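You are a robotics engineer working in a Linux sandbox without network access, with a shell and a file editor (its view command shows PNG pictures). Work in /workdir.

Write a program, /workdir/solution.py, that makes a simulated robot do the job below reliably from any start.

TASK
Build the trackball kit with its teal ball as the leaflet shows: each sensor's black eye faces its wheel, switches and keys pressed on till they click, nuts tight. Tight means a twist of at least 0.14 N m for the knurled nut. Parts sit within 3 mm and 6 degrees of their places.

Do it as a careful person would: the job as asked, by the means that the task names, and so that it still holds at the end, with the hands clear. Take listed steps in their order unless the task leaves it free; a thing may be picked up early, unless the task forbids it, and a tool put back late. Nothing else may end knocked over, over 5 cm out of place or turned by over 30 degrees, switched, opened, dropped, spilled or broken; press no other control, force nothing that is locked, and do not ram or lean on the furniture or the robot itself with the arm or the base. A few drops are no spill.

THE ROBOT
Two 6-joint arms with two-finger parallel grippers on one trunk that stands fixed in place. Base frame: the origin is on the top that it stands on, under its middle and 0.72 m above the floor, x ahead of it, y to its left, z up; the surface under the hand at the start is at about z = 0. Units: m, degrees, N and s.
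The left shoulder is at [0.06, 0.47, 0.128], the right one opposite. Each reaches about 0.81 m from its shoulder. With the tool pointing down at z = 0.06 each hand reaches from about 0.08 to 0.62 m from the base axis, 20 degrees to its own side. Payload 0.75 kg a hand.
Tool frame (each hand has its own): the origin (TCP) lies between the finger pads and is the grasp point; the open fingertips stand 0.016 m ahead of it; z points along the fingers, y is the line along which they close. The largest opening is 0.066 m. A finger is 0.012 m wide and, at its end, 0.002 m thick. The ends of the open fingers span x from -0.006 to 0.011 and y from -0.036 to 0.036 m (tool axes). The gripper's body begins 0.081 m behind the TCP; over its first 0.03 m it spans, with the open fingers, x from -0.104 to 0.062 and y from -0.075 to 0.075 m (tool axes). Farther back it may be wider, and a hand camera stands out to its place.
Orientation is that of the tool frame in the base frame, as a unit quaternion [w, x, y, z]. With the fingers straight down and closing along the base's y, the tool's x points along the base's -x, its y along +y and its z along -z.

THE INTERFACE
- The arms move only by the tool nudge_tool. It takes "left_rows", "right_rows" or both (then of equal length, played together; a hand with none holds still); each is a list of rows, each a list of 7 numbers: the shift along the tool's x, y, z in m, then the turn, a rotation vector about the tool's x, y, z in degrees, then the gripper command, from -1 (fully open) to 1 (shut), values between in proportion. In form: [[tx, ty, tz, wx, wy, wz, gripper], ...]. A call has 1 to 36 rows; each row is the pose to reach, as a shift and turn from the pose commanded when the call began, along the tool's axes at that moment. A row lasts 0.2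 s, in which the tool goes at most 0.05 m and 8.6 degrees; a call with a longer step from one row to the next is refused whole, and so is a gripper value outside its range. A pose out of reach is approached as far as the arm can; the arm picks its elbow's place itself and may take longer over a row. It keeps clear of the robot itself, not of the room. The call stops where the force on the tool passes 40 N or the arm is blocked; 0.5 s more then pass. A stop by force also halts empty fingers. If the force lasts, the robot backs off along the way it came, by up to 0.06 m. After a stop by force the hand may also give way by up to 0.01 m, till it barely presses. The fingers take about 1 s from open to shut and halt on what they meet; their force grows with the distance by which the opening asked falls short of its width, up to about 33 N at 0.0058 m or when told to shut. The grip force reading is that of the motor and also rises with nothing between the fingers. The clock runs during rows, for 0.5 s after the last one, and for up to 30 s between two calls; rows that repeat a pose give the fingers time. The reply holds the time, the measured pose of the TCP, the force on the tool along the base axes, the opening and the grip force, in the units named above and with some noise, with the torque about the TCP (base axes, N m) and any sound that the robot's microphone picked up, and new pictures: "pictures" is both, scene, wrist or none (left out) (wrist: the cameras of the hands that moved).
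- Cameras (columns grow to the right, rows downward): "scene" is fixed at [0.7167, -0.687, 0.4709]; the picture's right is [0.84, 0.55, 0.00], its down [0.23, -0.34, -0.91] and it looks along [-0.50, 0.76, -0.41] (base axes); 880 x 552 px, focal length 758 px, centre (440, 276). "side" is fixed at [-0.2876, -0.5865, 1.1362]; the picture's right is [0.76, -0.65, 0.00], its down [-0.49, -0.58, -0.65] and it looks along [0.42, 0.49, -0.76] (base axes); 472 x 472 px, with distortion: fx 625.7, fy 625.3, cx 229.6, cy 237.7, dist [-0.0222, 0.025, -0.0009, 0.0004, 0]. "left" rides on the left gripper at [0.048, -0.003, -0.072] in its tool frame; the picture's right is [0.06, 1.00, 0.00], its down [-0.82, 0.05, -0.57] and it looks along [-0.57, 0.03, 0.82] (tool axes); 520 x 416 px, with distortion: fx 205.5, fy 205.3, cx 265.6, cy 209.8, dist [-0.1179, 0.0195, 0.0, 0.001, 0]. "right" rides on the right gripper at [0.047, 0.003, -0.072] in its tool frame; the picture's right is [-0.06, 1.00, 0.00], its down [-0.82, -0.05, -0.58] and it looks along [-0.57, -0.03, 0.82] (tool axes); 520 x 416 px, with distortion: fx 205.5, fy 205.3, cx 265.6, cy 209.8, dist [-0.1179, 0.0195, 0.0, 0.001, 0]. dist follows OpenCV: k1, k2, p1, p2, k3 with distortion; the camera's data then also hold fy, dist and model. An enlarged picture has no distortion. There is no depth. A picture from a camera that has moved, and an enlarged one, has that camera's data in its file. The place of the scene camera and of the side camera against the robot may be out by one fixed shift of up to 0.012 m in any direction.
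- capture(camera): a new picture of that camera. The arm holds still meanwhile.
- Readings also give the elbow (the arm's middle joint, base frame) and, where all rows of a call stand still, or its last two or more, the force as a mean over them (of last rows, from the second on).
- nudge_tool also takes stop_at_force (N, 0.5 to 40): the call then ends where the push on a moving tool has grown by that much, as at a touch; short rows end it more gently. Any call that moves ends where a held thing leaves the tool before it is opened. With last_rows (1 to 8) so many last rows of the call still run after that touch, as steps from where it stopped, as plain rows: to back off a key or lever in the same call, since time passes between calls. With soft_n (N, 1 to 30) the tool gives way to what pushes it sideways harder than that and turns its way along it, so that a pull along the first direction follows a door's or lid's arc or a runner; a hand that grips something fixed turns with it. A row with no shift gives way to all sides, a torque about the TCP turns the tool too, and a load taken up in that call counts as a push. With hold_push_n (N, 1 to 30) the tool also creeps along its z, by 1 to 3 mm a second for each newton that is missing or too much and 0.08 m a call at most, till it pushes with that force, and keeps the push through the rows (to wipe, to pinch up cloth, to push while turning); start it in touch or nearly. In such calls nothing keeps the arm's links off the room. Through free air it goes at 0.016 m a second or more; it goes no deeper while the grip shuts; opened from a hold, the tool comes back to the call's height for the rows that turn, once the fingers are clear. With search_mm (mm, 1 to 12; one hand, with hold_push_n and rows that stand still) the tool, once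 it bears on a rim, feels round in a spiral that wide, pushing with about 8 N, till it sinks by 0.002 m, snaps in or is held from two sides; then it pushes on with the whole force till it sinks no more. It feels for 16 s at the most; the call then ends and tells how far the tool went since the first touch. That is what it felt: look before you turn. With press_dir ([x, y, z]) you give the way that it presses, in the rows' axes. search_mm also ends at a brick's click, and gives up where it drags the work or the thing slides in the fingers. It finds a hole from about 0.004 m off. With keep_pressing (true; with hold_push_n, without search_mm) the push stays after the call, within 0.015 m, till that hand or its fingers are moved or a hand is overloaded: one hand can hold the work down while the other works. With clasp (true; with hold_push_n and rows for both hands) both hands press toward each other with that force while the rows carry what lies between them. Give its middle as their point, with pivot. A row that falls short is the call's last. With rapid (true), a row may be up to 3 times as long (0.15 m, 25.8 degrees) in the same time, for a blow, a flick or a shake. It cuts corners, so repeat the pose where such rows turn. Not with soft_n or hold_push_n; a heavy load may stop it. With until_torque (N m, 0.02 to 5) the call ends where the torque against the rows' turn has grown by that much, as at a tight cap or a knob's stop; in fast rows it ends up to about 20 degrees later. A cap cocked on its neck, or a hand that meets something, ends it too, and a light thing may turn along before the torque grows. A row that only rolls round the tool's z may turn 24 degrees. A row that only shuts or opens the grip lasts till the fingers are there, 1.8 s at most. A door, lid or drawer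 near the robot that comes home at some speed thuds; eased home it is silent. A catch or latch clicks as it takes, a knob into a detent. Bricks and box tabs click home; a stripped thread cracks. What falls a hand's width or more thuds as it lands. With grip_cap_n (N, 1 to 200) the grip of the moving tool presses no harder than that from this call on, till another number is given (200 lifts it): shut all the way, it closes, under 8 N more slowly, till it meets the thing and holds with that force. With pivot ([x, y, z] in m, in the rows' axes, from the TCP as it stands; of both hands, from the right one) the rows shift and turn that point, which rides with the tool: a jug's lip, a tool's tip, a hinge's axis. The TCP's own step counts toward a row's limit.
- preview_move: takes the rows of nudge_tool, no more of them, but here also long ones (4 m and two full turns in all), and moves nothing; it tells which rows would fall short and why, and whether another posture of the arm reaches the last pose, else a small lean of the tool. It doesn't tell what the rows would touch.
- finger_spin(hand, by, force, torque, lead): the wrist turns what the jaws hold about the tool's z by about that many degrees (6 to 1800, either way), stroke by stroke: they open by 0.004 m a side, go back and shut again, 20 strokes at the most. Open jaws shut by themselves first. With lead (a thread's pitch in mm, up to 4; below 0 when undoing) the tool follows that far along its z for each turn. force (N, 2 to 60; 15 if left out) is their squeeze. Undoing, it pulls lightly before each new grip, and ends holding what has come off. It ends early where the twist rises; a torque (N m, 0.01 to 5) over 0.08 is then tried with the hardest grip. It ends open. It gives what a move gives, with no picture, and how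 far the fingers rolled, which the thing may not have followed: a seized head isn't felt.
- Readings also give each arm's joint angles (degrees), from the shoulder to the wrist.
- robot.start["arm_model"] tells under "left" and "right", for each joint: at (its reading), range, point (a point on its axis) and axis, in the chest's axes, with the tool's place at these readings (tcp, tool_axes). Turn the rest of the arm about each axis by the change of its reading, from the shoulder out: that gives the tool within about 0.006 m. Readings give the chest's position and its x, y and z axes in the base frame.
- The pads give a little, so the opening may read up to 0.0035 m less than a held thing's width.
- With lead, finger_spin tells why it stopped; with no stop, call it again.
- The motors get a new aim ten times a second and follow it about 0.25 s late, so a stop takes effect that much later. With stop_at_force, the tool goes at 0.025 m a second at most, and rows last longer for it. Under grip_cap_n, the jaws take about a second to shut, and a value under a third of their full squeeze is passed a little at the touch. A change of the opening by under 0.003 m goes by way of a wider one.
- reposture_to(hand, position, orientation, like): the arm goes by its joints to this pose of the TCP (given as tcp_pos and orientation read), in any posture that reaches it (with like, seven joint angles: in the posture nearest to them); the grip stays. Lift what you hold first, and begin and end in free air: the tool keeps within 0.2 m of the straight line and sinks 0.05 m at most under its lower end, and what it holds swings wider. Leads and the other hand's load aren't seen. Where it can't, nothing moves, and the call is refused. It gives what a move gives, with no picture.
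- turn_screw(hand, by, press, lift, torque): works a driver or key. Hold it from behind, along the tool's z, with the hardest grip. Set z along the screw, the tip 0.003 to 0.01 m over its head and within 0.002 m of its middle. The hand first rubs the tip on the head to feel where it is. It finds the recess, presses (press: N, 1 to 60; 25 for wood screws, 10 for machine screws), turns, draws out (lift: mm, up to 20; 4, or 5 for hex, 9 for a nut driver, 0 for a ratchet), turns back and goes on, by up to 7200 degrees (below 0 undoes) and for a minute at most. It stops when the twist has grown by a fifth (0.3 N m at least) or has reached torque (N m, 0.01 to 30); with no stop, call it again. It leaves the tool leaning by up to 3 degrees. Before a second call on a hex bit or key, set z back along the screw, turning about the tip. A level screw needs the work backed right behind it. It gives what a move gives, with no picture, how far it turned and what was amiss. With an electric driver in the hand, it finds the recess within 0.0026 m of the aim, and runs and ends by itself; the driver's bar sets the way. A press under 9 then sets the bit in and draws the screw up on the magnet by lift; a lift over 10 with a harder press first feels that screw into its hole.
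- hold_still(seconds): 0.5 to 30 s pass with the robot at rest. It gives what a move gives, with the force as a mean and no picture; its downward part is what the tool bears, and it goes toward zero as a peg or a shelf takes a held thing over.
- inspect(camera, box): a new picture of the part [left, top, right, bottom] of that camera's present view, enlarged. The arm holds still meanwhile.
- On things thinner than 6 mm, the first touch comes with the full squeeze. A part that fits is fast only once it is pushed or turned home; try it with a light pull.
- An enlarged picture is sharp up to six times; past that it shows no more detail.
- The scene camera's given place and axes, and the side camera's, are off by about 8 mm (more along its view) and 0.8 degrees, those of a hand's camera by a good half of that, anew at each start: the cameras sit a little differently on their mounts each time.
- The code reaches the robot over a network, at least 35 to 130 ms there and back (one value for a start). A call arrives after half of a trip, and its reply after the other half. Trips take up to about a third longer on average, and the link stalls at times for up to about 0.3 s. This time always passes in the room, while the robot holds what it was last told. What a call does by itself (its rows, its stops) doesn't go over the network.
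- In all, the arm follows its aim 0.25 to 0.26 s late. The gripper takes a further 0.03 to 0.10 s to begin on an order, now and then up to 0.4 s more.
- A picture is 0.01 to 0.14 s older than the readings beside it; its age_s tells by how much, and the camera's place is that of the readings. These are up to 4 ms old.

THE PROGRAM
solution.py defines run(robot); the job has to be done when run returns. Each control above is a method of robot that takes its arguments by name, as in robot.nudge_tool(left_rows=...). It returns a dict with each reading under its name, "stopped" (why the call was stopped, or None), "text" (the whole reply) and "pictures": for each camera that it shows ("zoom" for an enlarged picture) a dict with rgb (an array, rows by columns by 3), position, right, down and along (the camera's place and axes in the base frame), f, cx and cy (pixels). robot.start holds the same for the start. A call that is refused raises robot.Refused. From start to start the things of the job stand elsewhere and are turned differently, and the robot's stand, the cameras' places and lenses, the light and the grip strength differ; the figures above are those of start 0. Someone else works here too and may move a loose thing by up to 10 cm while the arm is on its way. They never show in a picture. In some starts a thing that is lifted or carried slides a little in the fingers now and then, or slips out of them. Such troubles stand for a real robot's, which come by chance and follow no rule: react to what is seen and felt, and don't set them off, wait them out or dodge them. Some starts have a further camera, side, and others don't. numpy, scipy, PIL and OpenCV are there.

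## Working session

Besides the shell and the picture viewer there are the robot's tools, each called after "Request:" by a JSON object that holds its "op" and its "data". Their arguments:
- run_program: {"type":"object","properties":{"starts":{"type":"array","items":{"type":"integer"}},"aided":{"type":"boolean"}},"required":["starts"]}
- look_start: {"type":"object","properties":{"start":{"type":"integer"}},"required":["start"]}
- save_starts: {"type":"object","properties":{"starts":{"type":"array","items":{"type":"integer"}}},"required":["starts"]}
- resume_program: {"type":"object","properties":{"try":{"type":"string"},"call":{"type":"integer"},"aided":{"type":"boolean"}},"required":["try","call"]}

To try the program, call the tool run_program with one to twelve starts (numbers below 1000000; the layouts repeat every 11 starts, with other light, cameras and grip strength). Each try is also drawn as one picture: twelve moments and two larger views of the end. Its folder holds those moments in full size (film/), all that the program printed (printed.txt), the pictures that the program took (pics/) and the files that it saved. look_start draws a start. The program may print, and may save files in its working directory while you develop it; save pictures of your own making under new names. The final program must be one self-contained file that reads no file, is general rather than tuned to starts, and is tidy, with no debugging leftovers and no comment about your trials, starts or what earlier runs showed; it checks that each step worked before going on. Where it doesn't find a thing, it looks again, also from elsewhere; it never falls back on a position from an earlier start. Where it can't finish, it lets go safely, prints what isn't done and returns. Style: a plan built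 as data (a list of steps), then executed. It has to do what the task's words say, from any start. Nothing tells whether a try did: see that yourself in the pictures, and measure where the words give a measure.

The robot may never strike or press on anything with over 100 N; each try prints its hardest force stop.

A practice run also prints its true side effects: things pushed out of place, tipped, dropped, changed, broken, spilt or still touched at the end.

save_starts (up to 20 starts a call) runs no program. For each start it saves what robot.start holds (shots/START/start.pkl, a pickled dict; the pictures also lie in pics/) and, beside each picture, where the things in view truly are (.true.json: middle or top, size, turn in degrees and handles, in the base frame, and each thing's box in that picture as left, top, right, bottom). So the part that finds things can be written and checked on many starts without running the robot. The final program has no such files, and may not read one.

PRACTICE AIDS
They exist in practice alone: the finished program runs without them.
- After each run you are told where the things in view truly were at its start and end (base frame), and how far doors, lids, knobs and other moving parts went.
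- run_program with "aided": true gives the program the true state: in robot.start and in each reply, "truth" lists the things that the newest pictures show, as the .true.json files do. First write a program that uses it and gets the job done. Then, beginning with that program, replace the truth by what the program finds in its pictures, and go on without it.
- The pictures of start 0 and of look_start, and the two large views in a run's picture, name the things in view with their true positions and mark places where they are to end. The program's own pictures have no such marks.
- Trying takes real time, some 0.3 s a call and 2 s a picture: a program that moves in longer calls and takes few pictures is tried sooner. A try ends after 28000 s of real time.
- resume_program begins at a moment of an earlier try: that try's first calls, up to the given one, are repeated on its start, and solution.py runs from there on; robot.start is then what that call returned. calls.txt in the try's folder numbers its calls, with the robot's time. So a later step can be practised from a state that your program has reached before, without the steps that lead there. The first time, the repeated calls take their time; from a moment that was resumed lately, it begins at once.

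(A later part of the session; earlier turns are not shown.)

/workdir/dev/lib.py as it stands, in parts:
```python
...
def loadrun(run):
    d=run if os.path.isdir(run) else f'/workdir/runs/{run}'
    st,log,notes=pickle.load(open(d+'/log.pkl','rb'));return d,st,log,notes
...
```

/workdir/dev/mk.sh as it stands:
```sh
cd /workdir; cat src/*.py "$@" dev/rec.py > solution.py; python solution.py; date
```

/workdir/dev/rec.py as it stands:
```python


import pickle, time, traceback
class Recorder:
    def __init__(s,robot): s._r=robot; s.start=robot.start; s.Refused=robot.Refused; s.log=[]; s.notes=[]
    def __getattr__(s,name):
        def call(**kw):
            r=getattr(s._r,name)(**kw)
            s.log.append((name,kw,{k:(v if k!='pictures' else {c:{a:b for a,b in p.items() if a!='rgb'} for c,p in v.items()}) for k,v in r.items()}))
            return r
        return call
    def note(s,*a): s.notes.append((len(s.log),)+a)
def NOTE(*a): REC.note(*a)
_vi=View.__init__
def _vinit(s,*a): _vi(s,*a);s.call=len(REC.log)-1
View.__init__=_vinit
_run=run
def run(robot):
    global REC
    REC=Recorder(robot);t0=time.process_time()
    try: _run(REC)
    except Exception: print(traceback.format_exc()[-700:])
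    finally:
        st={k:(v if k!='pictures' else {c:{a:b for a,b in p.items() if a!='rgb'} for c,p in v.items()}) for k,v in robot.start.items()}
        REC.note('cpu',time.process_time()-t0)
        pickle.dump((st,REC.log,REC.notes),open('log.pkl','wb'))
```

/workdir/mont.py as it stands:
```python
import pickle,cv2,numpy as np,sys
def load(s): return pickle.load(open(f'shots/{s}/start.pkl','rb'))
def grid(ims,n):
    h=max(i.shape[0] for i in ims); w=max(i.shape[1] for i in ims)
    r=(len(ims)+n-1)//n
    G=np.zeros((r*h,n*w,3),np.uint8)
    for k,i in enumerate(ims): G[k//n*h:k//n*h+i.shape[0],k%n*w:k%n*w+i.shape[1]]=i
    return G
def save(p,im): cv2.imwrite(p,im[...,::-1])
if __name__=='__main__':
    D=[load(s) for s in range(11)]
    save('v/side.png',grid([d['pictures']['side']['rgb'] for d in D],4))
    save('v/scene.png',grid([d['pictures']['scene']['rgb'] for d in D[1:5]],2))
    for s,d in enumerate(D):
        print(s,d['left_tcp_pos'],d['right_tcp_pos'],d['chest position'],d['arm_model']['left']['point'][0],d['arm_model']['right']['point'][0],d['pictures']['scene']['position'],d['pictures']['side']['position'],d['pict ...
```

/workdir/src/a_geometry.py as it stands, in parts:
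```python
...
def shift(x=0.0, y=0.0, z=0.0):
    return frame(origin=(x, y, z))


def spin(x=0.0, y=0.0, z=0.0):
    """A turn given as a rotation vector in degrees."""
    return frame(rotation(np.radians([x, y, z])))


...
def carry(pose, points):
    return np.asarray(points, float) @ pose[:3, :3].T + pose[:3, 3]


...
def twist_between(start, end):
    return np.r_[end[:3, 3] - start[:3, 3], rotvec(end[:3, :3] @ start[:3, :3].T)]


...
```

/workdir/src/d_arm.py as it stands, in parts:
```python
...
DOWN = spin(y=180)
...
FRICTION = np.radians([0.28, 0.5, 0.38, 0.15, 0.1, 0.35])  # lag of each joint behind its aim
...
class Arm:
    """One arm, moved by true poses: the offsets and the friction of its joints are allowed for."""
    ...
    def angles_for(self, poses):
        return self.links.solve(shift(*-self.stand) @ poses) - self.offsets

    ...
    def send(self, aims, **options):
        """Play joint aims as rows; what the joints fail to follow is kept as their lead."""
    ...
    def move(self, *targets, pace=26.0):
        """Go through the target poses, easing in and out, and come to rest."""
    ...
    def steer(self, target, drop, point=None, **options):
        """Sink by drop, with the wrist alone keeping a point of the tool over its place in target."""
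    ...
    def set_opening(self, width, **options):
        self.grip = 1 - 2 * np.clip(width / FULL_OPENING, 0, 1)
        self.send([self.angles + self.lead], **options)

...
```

```bash
cd /workdir; cat > dev/t6.py <<'E'
from lib import *
d,st,log,notes=loadrun('013_start101')
for key in((1,3,0),(4,3,0),(10,3,0),(1,1,0)):
  for rep in(0,1):
    X=np.array([n[4]['left'] for n in notes if n[1]=='d' and n[2]==key and n[3]==rep])
    print(key,rep,'sh',X[3:,4],'el',X[3:,5],'pi',X[3:,7])
d,st,log,notes=loadrun('012_start101')
for j in(4,3):
  for h in('left','right'): print(j,h,np.array([n[4][h][j] for n in notes if n[1]=='st' and n[2]==j]))
E
python dev/t6.py
```

```text
(1, 3, 0) 0 sh [-0.55 -0.45 -0.53 -0.43 -0.43 -0.37 -0.41 -0.51] el [-0.05 -0.2  -0.05 -0.4  -0.32 -0.48 -0.28 -0.08] pi [-0.12 -0.08 -0.14  0.11  0.03  0.12 -0.03  0.02]
(1, 3, 0) 1 sh [1.03 0.91 0.86 0.75 0.72 0.69 0.64 0.41] el [-0.64 -0.53 -0.54 -0.5  -0.6  -0.55 -0.61 -0.6 ] pi [0.32 0.32 0.28 0.2  0.33 0.31 0.42 0.28]
(4, 3, 0) 0 sh [-0.03 -0.   -0.16 -0.12 -0.18 -0.32 -0.36 -0.43] el [-0.39 -0.42 -0.4  -0.49 -0.19 -0.06 -0.15 -0.44] pi [ 0.1   0.1   0.03  0.09 -0.05 -0.26 -0.13  0.08]
(4, 3, 0) 1 sh [0.76 0.83 0.69 0.55 0.49 0.38 0.35 0.29] el [-0.74 -0.84 -0.73 -0.6  -0.5  -0.18 -0.4  -0.65] pi [ 0.28  0.57  0.45  0.2   0.16 -0.06  0.21  0.4 ]
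(10, 3, 0) 0 sh [ 0.07  0.04  0.06 -0.06 -0.19 -0.2  -0.24 -0.34] el [-0.52 -0.12 -0.39 -0.26 -0.3  -0.17 -0.26 -0.25] pi [ 0.17 -0.09  0.07  0.05  0.07 -0.15 -0.02  0.07]
(10, 3, 0) 1 sh [0.59 0.58 0.49 0.31 0.37 0.27 0.12 0.17] el [-0.77 -0.65 -0.62 -0.42 -0.63 -0.62 -0.58 -0.67] pi [0.33 0.37 0.28 0.26 0.41 0.4  0.25 0.45]
(1, 1, 0) 0 sh [0.24 0.16 0.25 0.26 0.15 0.22 0.19 0.23] el [-0.06 -0.11 -0.38 -0.56 -0.12 -0.35 -0.47 -0.59] pi [-0.2  -0.22 -0.04  0.14 -0.19 -0.04  0.12  0.09]
(1, 1, 0) 1 sh [0.56 0.42 0.51 0.42 0.46 0.41 0.38 0.35] el [-0.57 -0.39 -0.71 -0.69 -0.79 -0.51 -0.63 -0.58] pi [0.31 0.12 0.5  0.42 0.38 0.25 0.29 0.27]
4 left [ 0.31  0.31  0.31  0.34  0.73  0.76  0.78  0.88  0.89  0.86  0.79  0.82  0.75  0.6   0.4   0.4   0.25  0.22  0.22 -0.03 -0.03 -0.   -0.   -0.04 -0.04 -0.05  0.06  0.05  0.05  0.05  0.68  0.68  0.68]
4 right [ 0.29  0.2   0.24  0.53  0.54  0.8   0.47  0.75  0.75  0.62  0.65  0.43  0.43  0.08 -0.19 -0.25 -0.02 -0.32 -0.34 -0.24 -0.28 -0.34 -0.45 -0.34 -0.12 -0.17  0.16  0.05  0.18  0.46  0.48  0.68  0.49]
3 left [-0.05 -0.05  0.49  0.49  0.49  0.49  0.49  0.49  0.49  0.49  0.49  0.49  0.49  0.09  0.12  0.12  0.11 -0.38 -0.38 -0.38 -0.38 -0.38 -0.39 -0.39 -0.39 -0.38 -0.19 -0.2  -0.2   0.32  0.32  0.32  0.32]
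3 right [ 0.18  0.19  0.23  0.41  0.45  0.68  0.7   0.65  0.59  0.46  0.38  0.4   0.33  0.29  0.21 -0.22 -0.28 -0.38 -0.46 -0.56 -0.59 -0.69 -0.48 -0.49 -0.27 -0.24 -0.06 -0.05 -0.05  0.19  0.19  0.38  0.65]
```

```bash
cd /workdir; cat > dev/e10.py <<'E'

def run(robot):
    A={h:Arm(robot,h) for h in('left','right')};rng=np.random.default_rng(int(robot.start['left_tcp_pos'][0]*1e4))
    for h,sg in (('left',1),('right',-1)): A[h].move(shift(300,sg*400,200)@DOWN)
    h,sg=(('left',1),('right',-1))[rng.integers(2)];a=A[h];big=np.array([1,1,1,0,0,0]);drive=a.drive
    def step(poses,**k):
        goal=a.angles_for(poses[0]);q0=a.angles;sense=np.clip((goal-q0)/np.radians(.07 if v<3 else np.array([.07,.07,.07,.2,.2,.2])),-1,1);f=FRICTION*sense;aim=goal+f
        rows={0:[aim],1:[aim,aim,aim-f*big],2:[np.where(big,q0-.5*f,aim),aim],3:[np.where(big,q0-.5*f,aim),aim,aim,aim-1.3*f*big]}[v]
        a.send(rows);miss=goal-a.angles;robot.note('j',v,np.degrees(goal-q0),np.degrees(miss))
        a.lead=a.lead-.3*np.clip(miss,-.01,.01)*np.r_[0,1,1,1,1,1]
    for i in range(5):
        T=shift(rng.uniform(220,360),sg*rng.uniform(0,60) if i%2==0 else sg*rng.uniform(100,300),105)@spin(z=-sg*rng.uniform(0,120))@DOWN
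        for v in range(4):
            a.drive=drive;a.move(shift(10,10,50)@T,shift(z=20)@T);a.drive=step;E=[]
            for k in range(7):
                r=a.steer(T,2.5);E.append(np.r_[(carry(a.pose,[0,0,16])-carry(T,[0,0,16]))[:2],r])
            p=a.pose;a.set_opening(20+20*(v%2));robot.note('s',v,i,np.array(E),twist_between(p,a.pose)[:3])
E
sh dev/mk.sh dev/e10.py
```

```text
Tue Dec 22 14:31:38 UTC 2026
```

Request:
{"op": "run_program", "data": {"starts": [101,102,103], "aided": true}}

```text
start 101: the program ran to its end; ended at 246 s after 182 calls; force stops 0; side effects: none; picture: runs/017_start101/film.png
truly, at the start (base frame, m): trackball base middle [0.295, -0.009, 0.036], turned -93.0 degrees; slotted roller middle [0.237, 0.235, 0.032], turned -83.0 degrees; slotted roller middle [0.276, 0.24, 0.032], turned -83.0 degrees; idler roller middle [0.315, 0.255, 0.032], turned -83.0 degrees; wheel sensor middle [0.32, 0.342, 0.015], turned 125.0 degrees; wheel sensor middle [0.182, 0.286, 0.015], turned 93.0 degrees; top plate middle [0.417, 0.164, 0.008], turned -86.0 degrees; thumb wheel ring middle [0.417, 0.353, 0.005], turned 33.0 degrees; resin ball middle [0.268, -0.189, 0.026], turned -94.0 degrees; switch board middle [0.126, -0.032, 0.007], turned -60.0 degrees; wrist rest middle [0.348, -0.181, 0.012], turned -83.0 degrees; knurled nut middle [0.124, 0.14, 0.008], turned 26.0 degrees; knurled nut middle [0.113, 0.085, 0.008], turned -105.0 degrees; key switch middle [0.241, -0.123, 0.011], turned 108.0 degrees; key switch middle [0.316, -0.295, 0.011], turned 102.0 degrees; key cap middle [0.493, -0.267, 0.008], turned 46.0 degrees
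truly, at the end (base frame, m): trackball base middle [0.295, -0.009, 0.036], turned -93.0 degrees; slotted roller middle [0.237, 0.235, 0.032], turned -83.0 degrees; slotted roller middle [0.276, 0.24, 0.032], turned -83.0 degrees; idler roller middle [0.315, 0.255, 0.032], turned -83.0 degrees; wheel sensor middle [0.32, 0.342, 0.015], turned 125.0 degrees; wheel sensor middle [0.182, 0.286, 0.015], turned 93.0 degrees; top plate middle [0.417, 0.164, 0.008], turned -86.0 degrees; thumb wheel ring middle [0.417, 0.353, 0.005], turned 33.0 degrees; resin ball middle [0.268, -0.189, 0.026], turned -94.0 degrees; switch board middle [0.126, -0.032, 0.007], turned -60.0 degrees; wrist rest middle [0.348, -0.181, 0.012], turned -83.0 degrees; knurled nut middle [0.124, 0.14, 0.008], turned 26.0 degrees; knurled nut middle [0.113, 0.085, 0.008], turned -105.0 degrees; key switch middle [0.241, -0.123, 0.011], turned 108.0 degrees; key switch middle [0.316, -0.295, 0.011], turned 102.0 degrees; key cap middle [0.493, -0.267, 0.008], turned 46.0 degrees

start 102: the program ran to its end; ended at 237 s after 182 calls; force stops 0; side effects: none; picture: runs/017_start102/film.png
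truly, at the start (base frame, m): trackball base middle [0.283, -0.001, 0.036], turned -91.0 degrees; slotted roller middle [0.179, 0.233, 0.032], turned -81.0 degrees; slotted roller middle [0.218, 0.239, 0.032], turned -81.0 degrees; idler roller middle [0.256, 0.255, 0.032], turned -81.0 degrees; wheel sensor middle [0.295, -0.173, 0.015], turned 130.0 degrees; wheel sensor middle [0.374, 0.123, 0.025], turned 170.0 degrees; top plate middle [0.362, 0.18, 0.008], turned -90.0 degrees; thumb wheel ring middle [0.503, 0.271, 0.005], turned -142.0 degrees; resin ball middle [0.201, -0.17, 0.026], turned 60.0 degrees; switch board middle [0.046, -0.113, 0.007], turned 165.0 degrees; wrist rest middle [0.079, -0.258, 0.012], turned 154.0 degrees; knurled nut middle [0.396, 0.286, 0.008], turned 68.0 degrees; knurled nut middle [0.109, 0.103, 0.008], turned 0.0 degrees; key switch middle [0.407, 0.079, 0.011], turned -24.0 degrees; key switch middle [0.292, -0.119, 0.011], turned -35.0 degrees; key cap middle [0.39, -0.249, 0.008], turned 21.0 degrees
truly, at the end (base frame, m): trackball base middle [0.283, -0.001, 0.036], turned -91.0 degrees; slotted roller middle [0.179, 0.233, 0.032], turned -81.0 degrees; slotted roller middle [0.218, 0.239, 0.032], turned -81.0 degrees; idler roller middle [0.256, 0.255, 0.032], turned -81.0 degrees; wheel sensor middle [0.295, -0.173, 0.015], turned 130.0 degrees; wheel sensor middle [0.374, 0.123, 0.025], turned 170.0 degrees; top plate middle [0.362, 0.18, 0.008], turned -90.0 degrees; thumb wheel ring middle [0.503, 0.271, 0.005], turned -142.0 degrees; resin ball middle [0.201, -0.17, 0.026], turned 60.0 degrees; switch board middle [0.046, -0.113, 0.007], turned 165.0 degrees; wrist rest middle [0.079, -0.258, 0.012],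 turned 154.0 degrees; knurled nut middle [0.396, 0.286, 0.008], turned 68.0 degrees; knurled nut middle [0.109, 0.103, 0.008], turned 0.0 degrees; key switch middle [0.407, 0.079, 0.011], turned -24.0 degrees; key switch middle [0.292, -0.119, 0.011], turned -35.0 degrees; key cap middle [0.39, -0.249, 0.008], turned 21.0 degrees

start 103: the program ran to its end; ended at 233 s after 182 calls; force stops 0; side effects: none; picture: runs/017_start103/film.png
truly, at the start (base frame, m): trackball base middle [0.311, 0.08, 0.036], turned -90.0 degrees; slotted roller middle [0.234, 0.286, 0.032], turned -93.0 degrees; slotted roller middle [0.274, 0.284, 0.032], turned -93.0 degrees; idler roller middle [0.314, 0.292, 0.032], turned -93.0 degrees; wheel sensor middle [0.217, -0.032, 0.015], turned -172.0 degrees; wheel sensor middle [0.42, 0.368, 0.025], turned -24.0 degrees; top plate middle [0.44, 0.297, 0.008], turned -95.0 degrees; thumb wheel ring middle [0.288, 0.383, 0.005], turned 177.0 degrees; resin ball middle [0.332, -0.103, 0.026], turned 12.0 degrees; switch board middle [0.118, 0.122, 0.007], turned 88.0 degrees; wrist rest middle [0.408, -0.241, 0.012], turned -177.0 degrees; knurled nut middle [0.164, 0.21, 0.008], turned 144.0 degrees; knurled nut middle [0.609, 0.363, 0.008], turned 25.0 degrees; key switch middle [0.338, -0.042, 0.011], turned 12.0 degrees; key switch middle [0.439, 0.052, 0.011], turned 165.0 degrees; key cap middle [0.31, -0.17, 0.008], turned 155.0 degrees
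truly, at the end (base frame, m): trackball base middle [0.311, 0.08, 0.036], turned -90.0 degrees; slotted roller middle [0.234, 0.286, 0.032], turned -93.0 degrees; slotted roller middle [0.274, 0.284, 0.032], turned -93.0 degrees; idler roller middle [0.314, 0.292, 0.032], turned -93.0 degrees; wheel sensor middle [0.217, -0.032, 0.015], turned -172.0 degrees; wheel sensor middle [0.42, 0.368, 0.025], turned -24.0 degrees; top plate middle [0.44, 0.297, 0.008], turned -95.0 degrees; thumb wheel ring middle [0.288, 0.383, 0.005], turned 177.0 degrees; resin ball middle [0.332, -0.103, 0.026], turned 12.0 degrees; switch board middle [0.118, 0.122, 0.007], turned 88.0 degrees; wrist rest middle [0.408, -0.241, 0.012], turned -177.0 degrees; knurled nut middle [0.164, 0.21, 0.008], turned 144.0 degrees; knurled nut middle [0.609, 0.363, 0.008], turned 25.0 degrees; key switch middle [0.338, -0.042, 0.011], turned 12.0 degrees; key switch middle [0.439, 0.052, 0.011], turned 165.0 degrees; key cap middle [0.31, -0.17, 0.008], turned 155.0 degrees
```

```bash
cd /workdir; cat > dev/t6.py <<'E'
from lib import *
for run in sorted(glob.glob(f'/workdir/runs/{sys.argv[1]}_*')):
    d,st,log,notes=loadrun(run)
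    for v in sorted({n[2] for n in notes if n[1]=='s'}):
        E=np.array([n[4] for n in notes if n[1]=='s' and n[2]==v]);G=np.array([n[5] for n in notes if n[1]=='s' and n[2]==v]);M=np.array([n[4] for n in notes if n[1]=='j' and n[2]==v])
        print(v,'lat',np.sqrt((E[:,:,:2]**2).sum(2).mean(0)),'drop %.1f %.1f'%(E[:,1:,2].mean(),E[:,1:,2].std()),'creep',np.sqrt((G**2).mean(0)),'miss',M.mean(0)[1:],M.std(0)[1:])
E
python dev/t6.py 017
```

```text
0 lat [1.04 0.77 0.55 0.78 0.55 0.68 0.43] drop 2.8 0.8 creep [0.7  0.88 2.  ] miss [-0.05  0.03  0.01 -0.03  0.04] [0.14 0.22 0.14 0.23 0.11]
1 lat [0.95 1.06 1.14 1.11 1.04 1.47 1.25] drop 2.4 0.7 creep [0.53 0.51 0.76] miss [ 0.02 -0.01  0.03 -0.01 -0.01] [0.08 0.19 0.21 0.14 0.17]
2 lat [0.89 0.87 1.08 1.23 0.72 0.55 0.5 ] drop 2.6 1.1 creep [0.4 0.6 1.3] miss [ 0.01 -0.04 -0.02  0.07 -0.01] [0.08 0.23 0.2  0.17 0.14]
3 lat [1.26 1.07 0.79 1.32 0.87 0.72 0.48] drop 2.3 0.8 creep [0.53 0.46 0.08] miss [-0.02  0.07  0.01 -0.04 -0.  ] [0.11 0.25 0.17 0.17 0.14]
0 lat [1.86 1.34 1.17 0.92 0.65 0.43 0.47] drop 2.6 1.3 creep [0.54 0.6  2.01] miss [-0.04  0.06  0.02 -0.1   0.01] [0.15 0.28 0.25 0.24 0.1 ]
1 lat [0.98 0.84 1.21 1.21 0.84 1.26 1.13] drop 2.4 1.2 creep [0.63 0.47 0.18] miss [ 0.02 -0.02  0.03  0.05 -0.01] [0.11 0.25 0.15 0.21 0.13]
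2 lat [0.59 0.94 1.   0.83 0.79 0.6  0.96] drop 2.4 1.4 creep [0.89 0.54 1.18] miss [ 0.03 -0.05 -0.01  0.06 -0.  ] [0.08 0.31 0.14 0.24 0.14]
3 lat [1.   1.53 1.17 1.04 1.08 1.15 0.91] drop 2.0 0.7 creep [0.11 0.38 0.06] miss [-0.01  0.09  0.01 -0.05 -0.02] [0.1  0.2  0.17 0.17 0.15]
0 lat [1.26 0.81 0.93 0.92 0.66 0.48 0.69] drop 3.4 0.6 creep [0.52 0.6  1.46] miss [-0.09 -0.01  0.04  0.04  0.05] [0.17 0.22 0.2  0.21 0.14]
1 lat [1.18 0.75 1.13 1.2  0.96 0.81 0.98] drop 2.2 0.9 creep [0.27 0.33 0.14] miss [ 0.01  0.04 -0.03 -0.02  0.02] [0.11 0.19 0.14 0.21 0.22]
2 lat [1.18 0.56 0.73 0.85 1.07 0.72 0.93] drop 2.7 0.7 creep [0.67 0.88 0.81] miss [-0.01 -0.03  0.03  0.08  0.  ] [0.13 0.24 0.15 0.19 0.23]
3 lat [0.66 1.15 0.74 1.02 0.94 1.   1.35] drop 2.4 0.8 creep [0.41 0.61 0.45] miss [-0.    0.05  0.01 -0.06 -0.04] [0.12 0.24 0.13 0.21 0.15]
```

```bash
cd /workdir; ls; wc -l src/*.py; cat src/a_geometry.py src/b_kit.py
```

```text
dev
mont.py
old
pics
runs
shots
solution.py
src
start0
truths.py
v
  202 src/a_geometry.py
   97 src/b_kit.py
  200 src/c_vision.py
  202 src/d_arm.py
   58 src/e_calibration.py
   96 src/f_parts.py
  173 src/g_finding.py
  152 src/h_scout.py
  124 src/i_routes.py
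  263 src/j_builder.py
 1567 total
import copy
import itertools
from dataclasses import dataclass, field

import cv2
import numpy as np
from scipy.spatial import ConvexHull
from scipy.spatial.transform import Rotation


# ---------------------------------------------------------------- rigid motions

def rotation(vector):
    return cv2.Rodrigues(np.asarray(vector, float))[0]


def rotvec(matrix):
    return Rotation.from_matrix(matrix[:3, :3]).as_rotvec()


def frame(turn=None, origin=(0, 0, 0)):
    pose = np.eye(4)
    if turn is not None:
        pose[:3, :3] = turn[:3, :3]
    pose[:3, 3] = origin
    return pose


def shift(x=0.0, y=0.0, z=0.0):
    return frame(origin=(x, y, z))


def spin(x=0.0, y=0.0, z=0.0):
    """A turn given as a rotation vector in degrees."""
    return frame(rotation(np.radians([x, y, z])))


def inverse(pose):
    return frame(pose[:3, :3].T, -pose[:3, :3].T @ pose[:3, 3])


def carry(pose, points):
    return np.asarray(points, float) @ pose[:3, :3].T + pose[:3, 3]


def displaced(pose, twist):
    """The pose shifted by twist[:3] and turned about its own origin by twist[3:]."""
    return frame(rotation(twist[3:]) @ pose[:3, :3], pose[:3, 3] + twist[:3])


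def twist_between(start, end):
    return np.r_[end[:3, 3] - start[:3, 3], rotvec(end[:3, :3] @ start[:3, :3].T)]


def unit(vectors):
    vectors = np.asarray(vectors, float)
    return vectors / np.maximum(np.linalg.norm(vectors, axis=-1, keepdims=True), 1e-12)


def length(vector):
    return float(np.linalg.norm(vector))


def heading(pose):
    return float(np.degrees(np.arctan2(pose[1, 0], pose[0, 0])))


def spread(x, y, z, about_x, about_y, about_z):
    """Standard deviations of a pose, from millimetres and degrees."""
    return np.r_[x, y, z, np.radians([about_x, about_y, about_z])]


# ---------------------------------------------------------------- solid shapes

class Shape:
    """Convex solids, which hide and collide, and edges, which show in pictures.

    An edge is a row of its two ends and the normals of its two faces, a flag
    for rounded surfaces (these show only as an outline) and a weight.
    """

    def __init__(self, edges=(), solids=()):
        self.edges = np.array(edges, float).reshape(-1, 14)
        self.solids = list(solids)

    def __add__(self, other):
        return Shape(np.vstack([self.edges, other.edges]), self.solids + other.solids)

    def at(self, pose):
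        turn, edges = pose[:3, :3], self.edges
        moved = np.hstack([carry(pose, edges[:, 0:3]), carry(pose, edges[:, 3:6]),
                           edges[:, 6:9] @ turn.T, edges[:, 9:12] @ turn.T, edges[:, 12:]])
        solids = []
        for corners, normals, limits, paint in self.solids:
            turned = normals @ turn.T
            solids.append((carry(pose, corners), turned, limits + turned @ pose[:3, 3], paint))
        return Shape(moved, solids)

    def only_solids(self):
        return Shape((), self.solids)

    def only_edges(self):
        return Shape(self.edges)

    def corners(self):
        return np.vstack([solid[0] for solid in self.solids])

    def first_hit(self, eye, rays):
        """For unit rays from the eye: the distance to the nearest solid, and its index."""
        nearest, which = np.full(len(rays), np.inf), np.full(len(rays), -1)
        for index, (corners, normals, limits, _) in enumerate(self.solids):
            middle = corners.mean(0)
            towards = middle - eye
            radius2 = ((corners - middle) ** 2).sum(1).max()
            near = np.flatnonzero(towards @ towards - (rays @ towards) ** 2 < radius2)
            if not len(near):
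                continue
            slope = rays[near] @ normals.T
            slope[np.abs(slope) < 1e-9] = 1e-9
            reach = (limits - 0.03 - normals @ eye) / slope
            enter = np.where(slope < 0, reach, 0).max(1)
            leave = np.where(slope > 0, reach, np.inf).min(1)
            hit = (enter < leave) & (enter < nearest[near])
            nearest[near[hit]], which[near[hit]] = enter[hit], index
        return nearest, which


def join(shapes):
    return sum(shapes, Shape())


def rectangle(width, depth, radius=0.0):
    signs = ((1, 1), (-1, 1), (-1, -1), (1, -1))
    arc = np.linspace(0, np.pi / 2, 5) if radius else [0.0]
    return np.array([[sx * (width / 2 - radius) + radius * np.cos(a + k * np.pi / 2),
                      sy * (depth / 2 - radius) + radius * np.sin(a + k * np.pi / 2)]
                     for k, (sx, sy) in enumerate(signs) for a in arc])


def span(left, right, near, far):
    return np.array([[right, far], [left, far], [left, near], [right, near]])


def teeth(tip, root, count):
    angles = np.arange(2 * count) * np.pi / count
    return np.c_[np.cos(angles), np.sin(angles)] * np.tile([tip, root], count)[:, None]


def circle(radius, sides=24):
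    angles = np.arange(sides) * 2 * np.pi / sides
    return radius * (1 + (np.pi / sides) ** 2 / 3) * np.c_[np.cos(angles), np.sin(angles)]


def prism(outline, bottom, top, paint, upper=None, weights=(0.4, 1.0, 1.0)):
    """A convex outline drawn up along z; weights are for foot, side and top edges."""
    count = len(outline)
    low = np.c_[outline, np.full(count, bottom)]
    high = np.c_[outline if upper is None else upper, np.full(count, top)]
    after = (np.arange(count) + 1) % count
    sides = unit(np.cross(low[after] - low, high - low))
    up, edges = np.array([0.0, 0.0, 1.0]), []
    for i, j in enumerate(after):
        rounded = count > 8
        edges += [[*low[i], *low[j], *sides[i], *-up, 0, weights[0]],
                  [*low[j], *high[j], *sides[i], *sides[j], rounded, weights[1]],
                  [*high[i], *high[j], *sides[i], *up, 0, weights[2]]]
    limits = np.r_[(sides * low).sum(1), top, -bottom]
    solid = (np.vstack([low, high]), np.vstack([sides, up, -up]), limits, paint)
    return Shape([edge for edge in edges if edge[13] > 0], [solid])


def box(width, depth, bottom, top, paint, **options):
    return prism(rectangle(width, depth), bottom, top, paint, **options)


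def rod(radius, bottom, top, paint, **options):
    return prism(circle(radius), bottom, top, paint, **options)


def rim(outline, height, weight=1.0, facing=1):
    """An edge drawn on a level face, such as that of an opening."""
    points = np.c_[outline, np.full(len(outline), height)]
    return Shape([[*a, *b, 0, 0, facing, 0, 0, facing, 0, weight]
                  for a, b in zip(points, np.roll(points, -1, 0))])


def hoop(inner, outer, bottom, top, paint, sides=16):
    """The solids of a ring, without edges."""
    a, b = circle(inner, sides), circle(outer, sides)
    return join(prism(np.array([a[i - 1], b[i - 1], b[i], a[i]]), bottom, top, paint).only_solids()
                for i in range(sides))


def globe(radius, paint, count=600):
    heights, angles = np.linspace(-1, 1, count), np.arange(count) * np.pi * (3 - 5 ** 0.5)
    points = radius * np.c_[np.sqrt(1 - heights ** 2)[:, None] * np.c_[np.cos(angles), np.sin(angles)], heights]
    hull = ConvexHull(points)
    normals, limits = hull.equations[:, :3], -hull.equations[:, 3]
    edges = [[*points[np.delete(corners, k)].ravel(), *normals[face], *normals[other], 1, 1]
             for face, corners in enumerate(hull.simplices)
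             for k, other in enumerate(hull.neighbors[face]) if face < other]
    return Shape(edges, [(points, normals, limits, paint)])


# ---------------------------------------------------------------- the kit and the robot's body
# The kit's frame lies on the table midway between the posts; its y points away from the wrist rest.

BASE_TOP, AXLE, BOARD_SEAT, PLATE_SEAT = 14.0, 34.0, 19.0, 46.0
KEY_ROW, KEY_SPACING, POST_SPACING, REST_ROW = -76.0, 28.0, 57.0, -120.0
ALONG_X = spin(y=90)
ROLLER_LINES = (shift(y=24.5), spin(z=-90) @ shift(y=-24.5))
IDLER_LINE = spin(z=45) @ shift(y=-24.5)
ALL_EDGES = (1.0, 1.0, 1.0)


def pair(shape, x, y=0.0):
    return shape.at(shift(-x, y)) + shape.at(shift(x, y))


def forks(*places):
    """Forks along x, for an axle through the origin."""
    root, tip = span(-1.45, 1.45, 2.3, 6), span(-1.45, 1.45, 4.15, 6)
    prong = (prism(root, -2, 1.2, "blue", weights=(0, 0.7, 0))
             + prism(root, 1.2, 4.5, "blue", upper=tip, weights=(0, 1, 1)))
    fork = box(2.9, 12, -20, -2, "blue", weights=(0.3, 1, 0)) + prong + prong.at(spin(z=180))
    return join(fork.at(shift(x)) for x in places)


def switch_shape(paint):
    return box(14, 14, 0, 13.3, paint) + box(4.9, 4.9, 13.3, 20.8, paint, weights=(0.3, 0.5, 0.5))


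def cap_shape(paint):
    return prism(rectangle(26, 26, 2.6), 0, 14.3, paint, upper=rectangle(25.5, 25.5, 2.6))


ROLLER_FORKS, IDLER_FORKS = forks(-9.8, 9.8, 23.5), forks(-9.8, 9.8)
SLOT = box(9.8, 24.8, 0, 13.3, "blue")
POST = (rod(6.9, BASE_TOP, PLATE_SEAT, "steel", weights=(0.2, 0.5, 1))
        + rod(2.45, PLATE_SEAT, 69.5, "steel", weights=(0, 1, 0)))
PEG = rod(4.9, BASE_TOP, BOARD_SEAT, "blue") + rod(2, BOARD_SEAT, 26, "blue", weights=(0, 0.5, 0))
BASE = (prism(rectangle(149.5, 196, 13) + [0, -46.5], 0, BASE_TOP, "slate", weights=(0.2, 0.2, 0.5))
        + join((ROLLER_FORKS.at(shift(z=AXLE)) + SLOT.at(shift(42, 0, BASE_TOP))).at(line)
               for line in ROLLER_LINES)
        + IDLER_FORKS.at(IDLER_LINE @ shift(z=AXLE))
        + pair(box(16, 24, BASE_TOP, BOARD_SEAT, "blue"), KEY_SPACING, KEY_ROW)
        + pair(PEG, 50, KEY_ROW) + pair(POST, POST_SPACING)
        + pair(rod(2.5, BASE_TOP, 23, "steel", weights=(0, 0.5, 0)), 40, REST_ROW))

SENSOR = (box(3, 18, 0, 29, "green", weights=(0.7, 1, 1))
          + prism(span(-7.45, -1.5, -4.95, 4.95), 14.8, 24.7, "black", weights=ALL_EDGES)
          + prism(span(1.5, 7.45, -4.95, 4.95), 14.8, 24.7, "white", weights=ALL_EDGES))
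ROLLER = (rod(6, -7.5, 7.5, "black", weights=ALL_EDGES) + rod(2, -13.5, 28, "steel", weights=(1, 1, 0))
          + rod(11, 28, 32, "white", weights=ALL_EDGES)).at(ALONG_X)
IDLER = (rod(6, -7.5, 7.5, "red", weights=ALL_EDGES)
         + rod(2, -13.5, 13.5, "steel", weights=ALL_EDGES)).at(ALONG_X)
BOARD = (prism(rectangle(112, 34, 2), 0, 1.6, "green", weights=(0.2, 0.2, 1))
         + pair(box(20.5, 20.5, 1.6, 7, "black") + rim(rectangle(17.3, 17.3), 7, 0.3), KEY_SPACING)
         + pair(rim(circle(2.45), 1.6), 50)
         + prism(span(-5.95, 5.95, 2, 16), 1.6, 14.6, "steel")
         + prism(span(-5, 5, -12, -3), 1.6, 3.1, "black"))
PLATE = (prism(rectangle(142, 94, 8), 0, 10, "walnut").only_edges()
         + join(prism(outline, 0, 10, "walnut").only_solids().at(spin(z=turn)) for turn in (0, 180)
                for outline in (rectangle(43, 94, 8) + [49.5, 0], span(-36, 36, 28, 47),
                                np.array([[28, 28], [12, 28], [28, 12]]),
                                np.array([[-28, 28], [-28, 12], [-12, 28]])))
         + hoop(26.7, 29.6, 0, 15, "brass") + rod(29.9, 10, 15, "brass").only_edges()
         + rim(circle(26.7, 48), 15) + pair(rim(circle(3), 10), POST_SPACING))
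RING = (hoop(30.8, 36.9, 0, 8.6, "orange", sides=24)
        + join(rim(circle(30.8, 48), height, weight) + rim(teeth(38, 37, 24), height, weight)
               for height, weight in ((0, 0.3), (8.6, 1))))
NUT = (rod(10.4, 3, 15, "steel", weights=(0.3, 0.3, 0)) + rod(7, 0, 3, "steel").only_solids()
       + rim(circle(2.92), 15, 2.5) + rim(teeth(11, 10, 16), 15)
       + rim(circle(2.92), 0, 2.5, -1) + rim(teeth(11, 10, 16), 3, 1, -1) + rim(circle(7), 0, 0.5, -1))
REST = (prism(rectangle(120, 37.6, 7.6), 0, 15, "walnut", weights=(0.4, 1, 0.6))
        + prism(rectangle(119.4, 37.6, 7.6), 15, 22.8, "cork", weights=(0, 1, 1)))
BALL = globe(26.1, "teal")
RACK_AXLE = 32.0
RACK = (prism(span(-30, 109, -59.7, 59.7), 0, 12, "wood")
        + join(shape.at(shift(0, y, RACK_AXLE))
               for shape, y in ((ROLLER_FORKS, -40), (ROLLER_FORKS, 0), (IDLER_FORKS, 40)))
        + join(SLOT.at(shift(84, y, 12)) for y in (-28, 28)))

FINGERTIP = 16.0  # how far the fingers reach ahead of the TCP


def finger_shape(width):
    """Both fingers at an opening, in the tool's frame; only their ends have edges."""
    def section(sign, back, front, inner, outer):
        return span(back, front, *sorted([sign * (width / 2 + inner), sign * (width / 2 + outer)]))

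    shape = Shape()
    for sign in (1, -1):
        tip, waist = section(sign, -1.5, 8.5, -0.07, 1.43), section(sign, -12.34, 14.35, 2.96, 15.06)
        shape += prism(waist, -14, FINGERTIP, "finger", upper=tip, weights=(0, 1, 2))
        shape += (prism(section(sign, -24, 21, 5.5, 29), -44, -14, "finger", upper=waist)
                  + prism(section(sign, -27, 31, 6, 31), -64, -44, "finger")
                  + prism(section(sign, -17, 22, 8, 31), -81, -64, "finger")).only_solids()
    return shape
```

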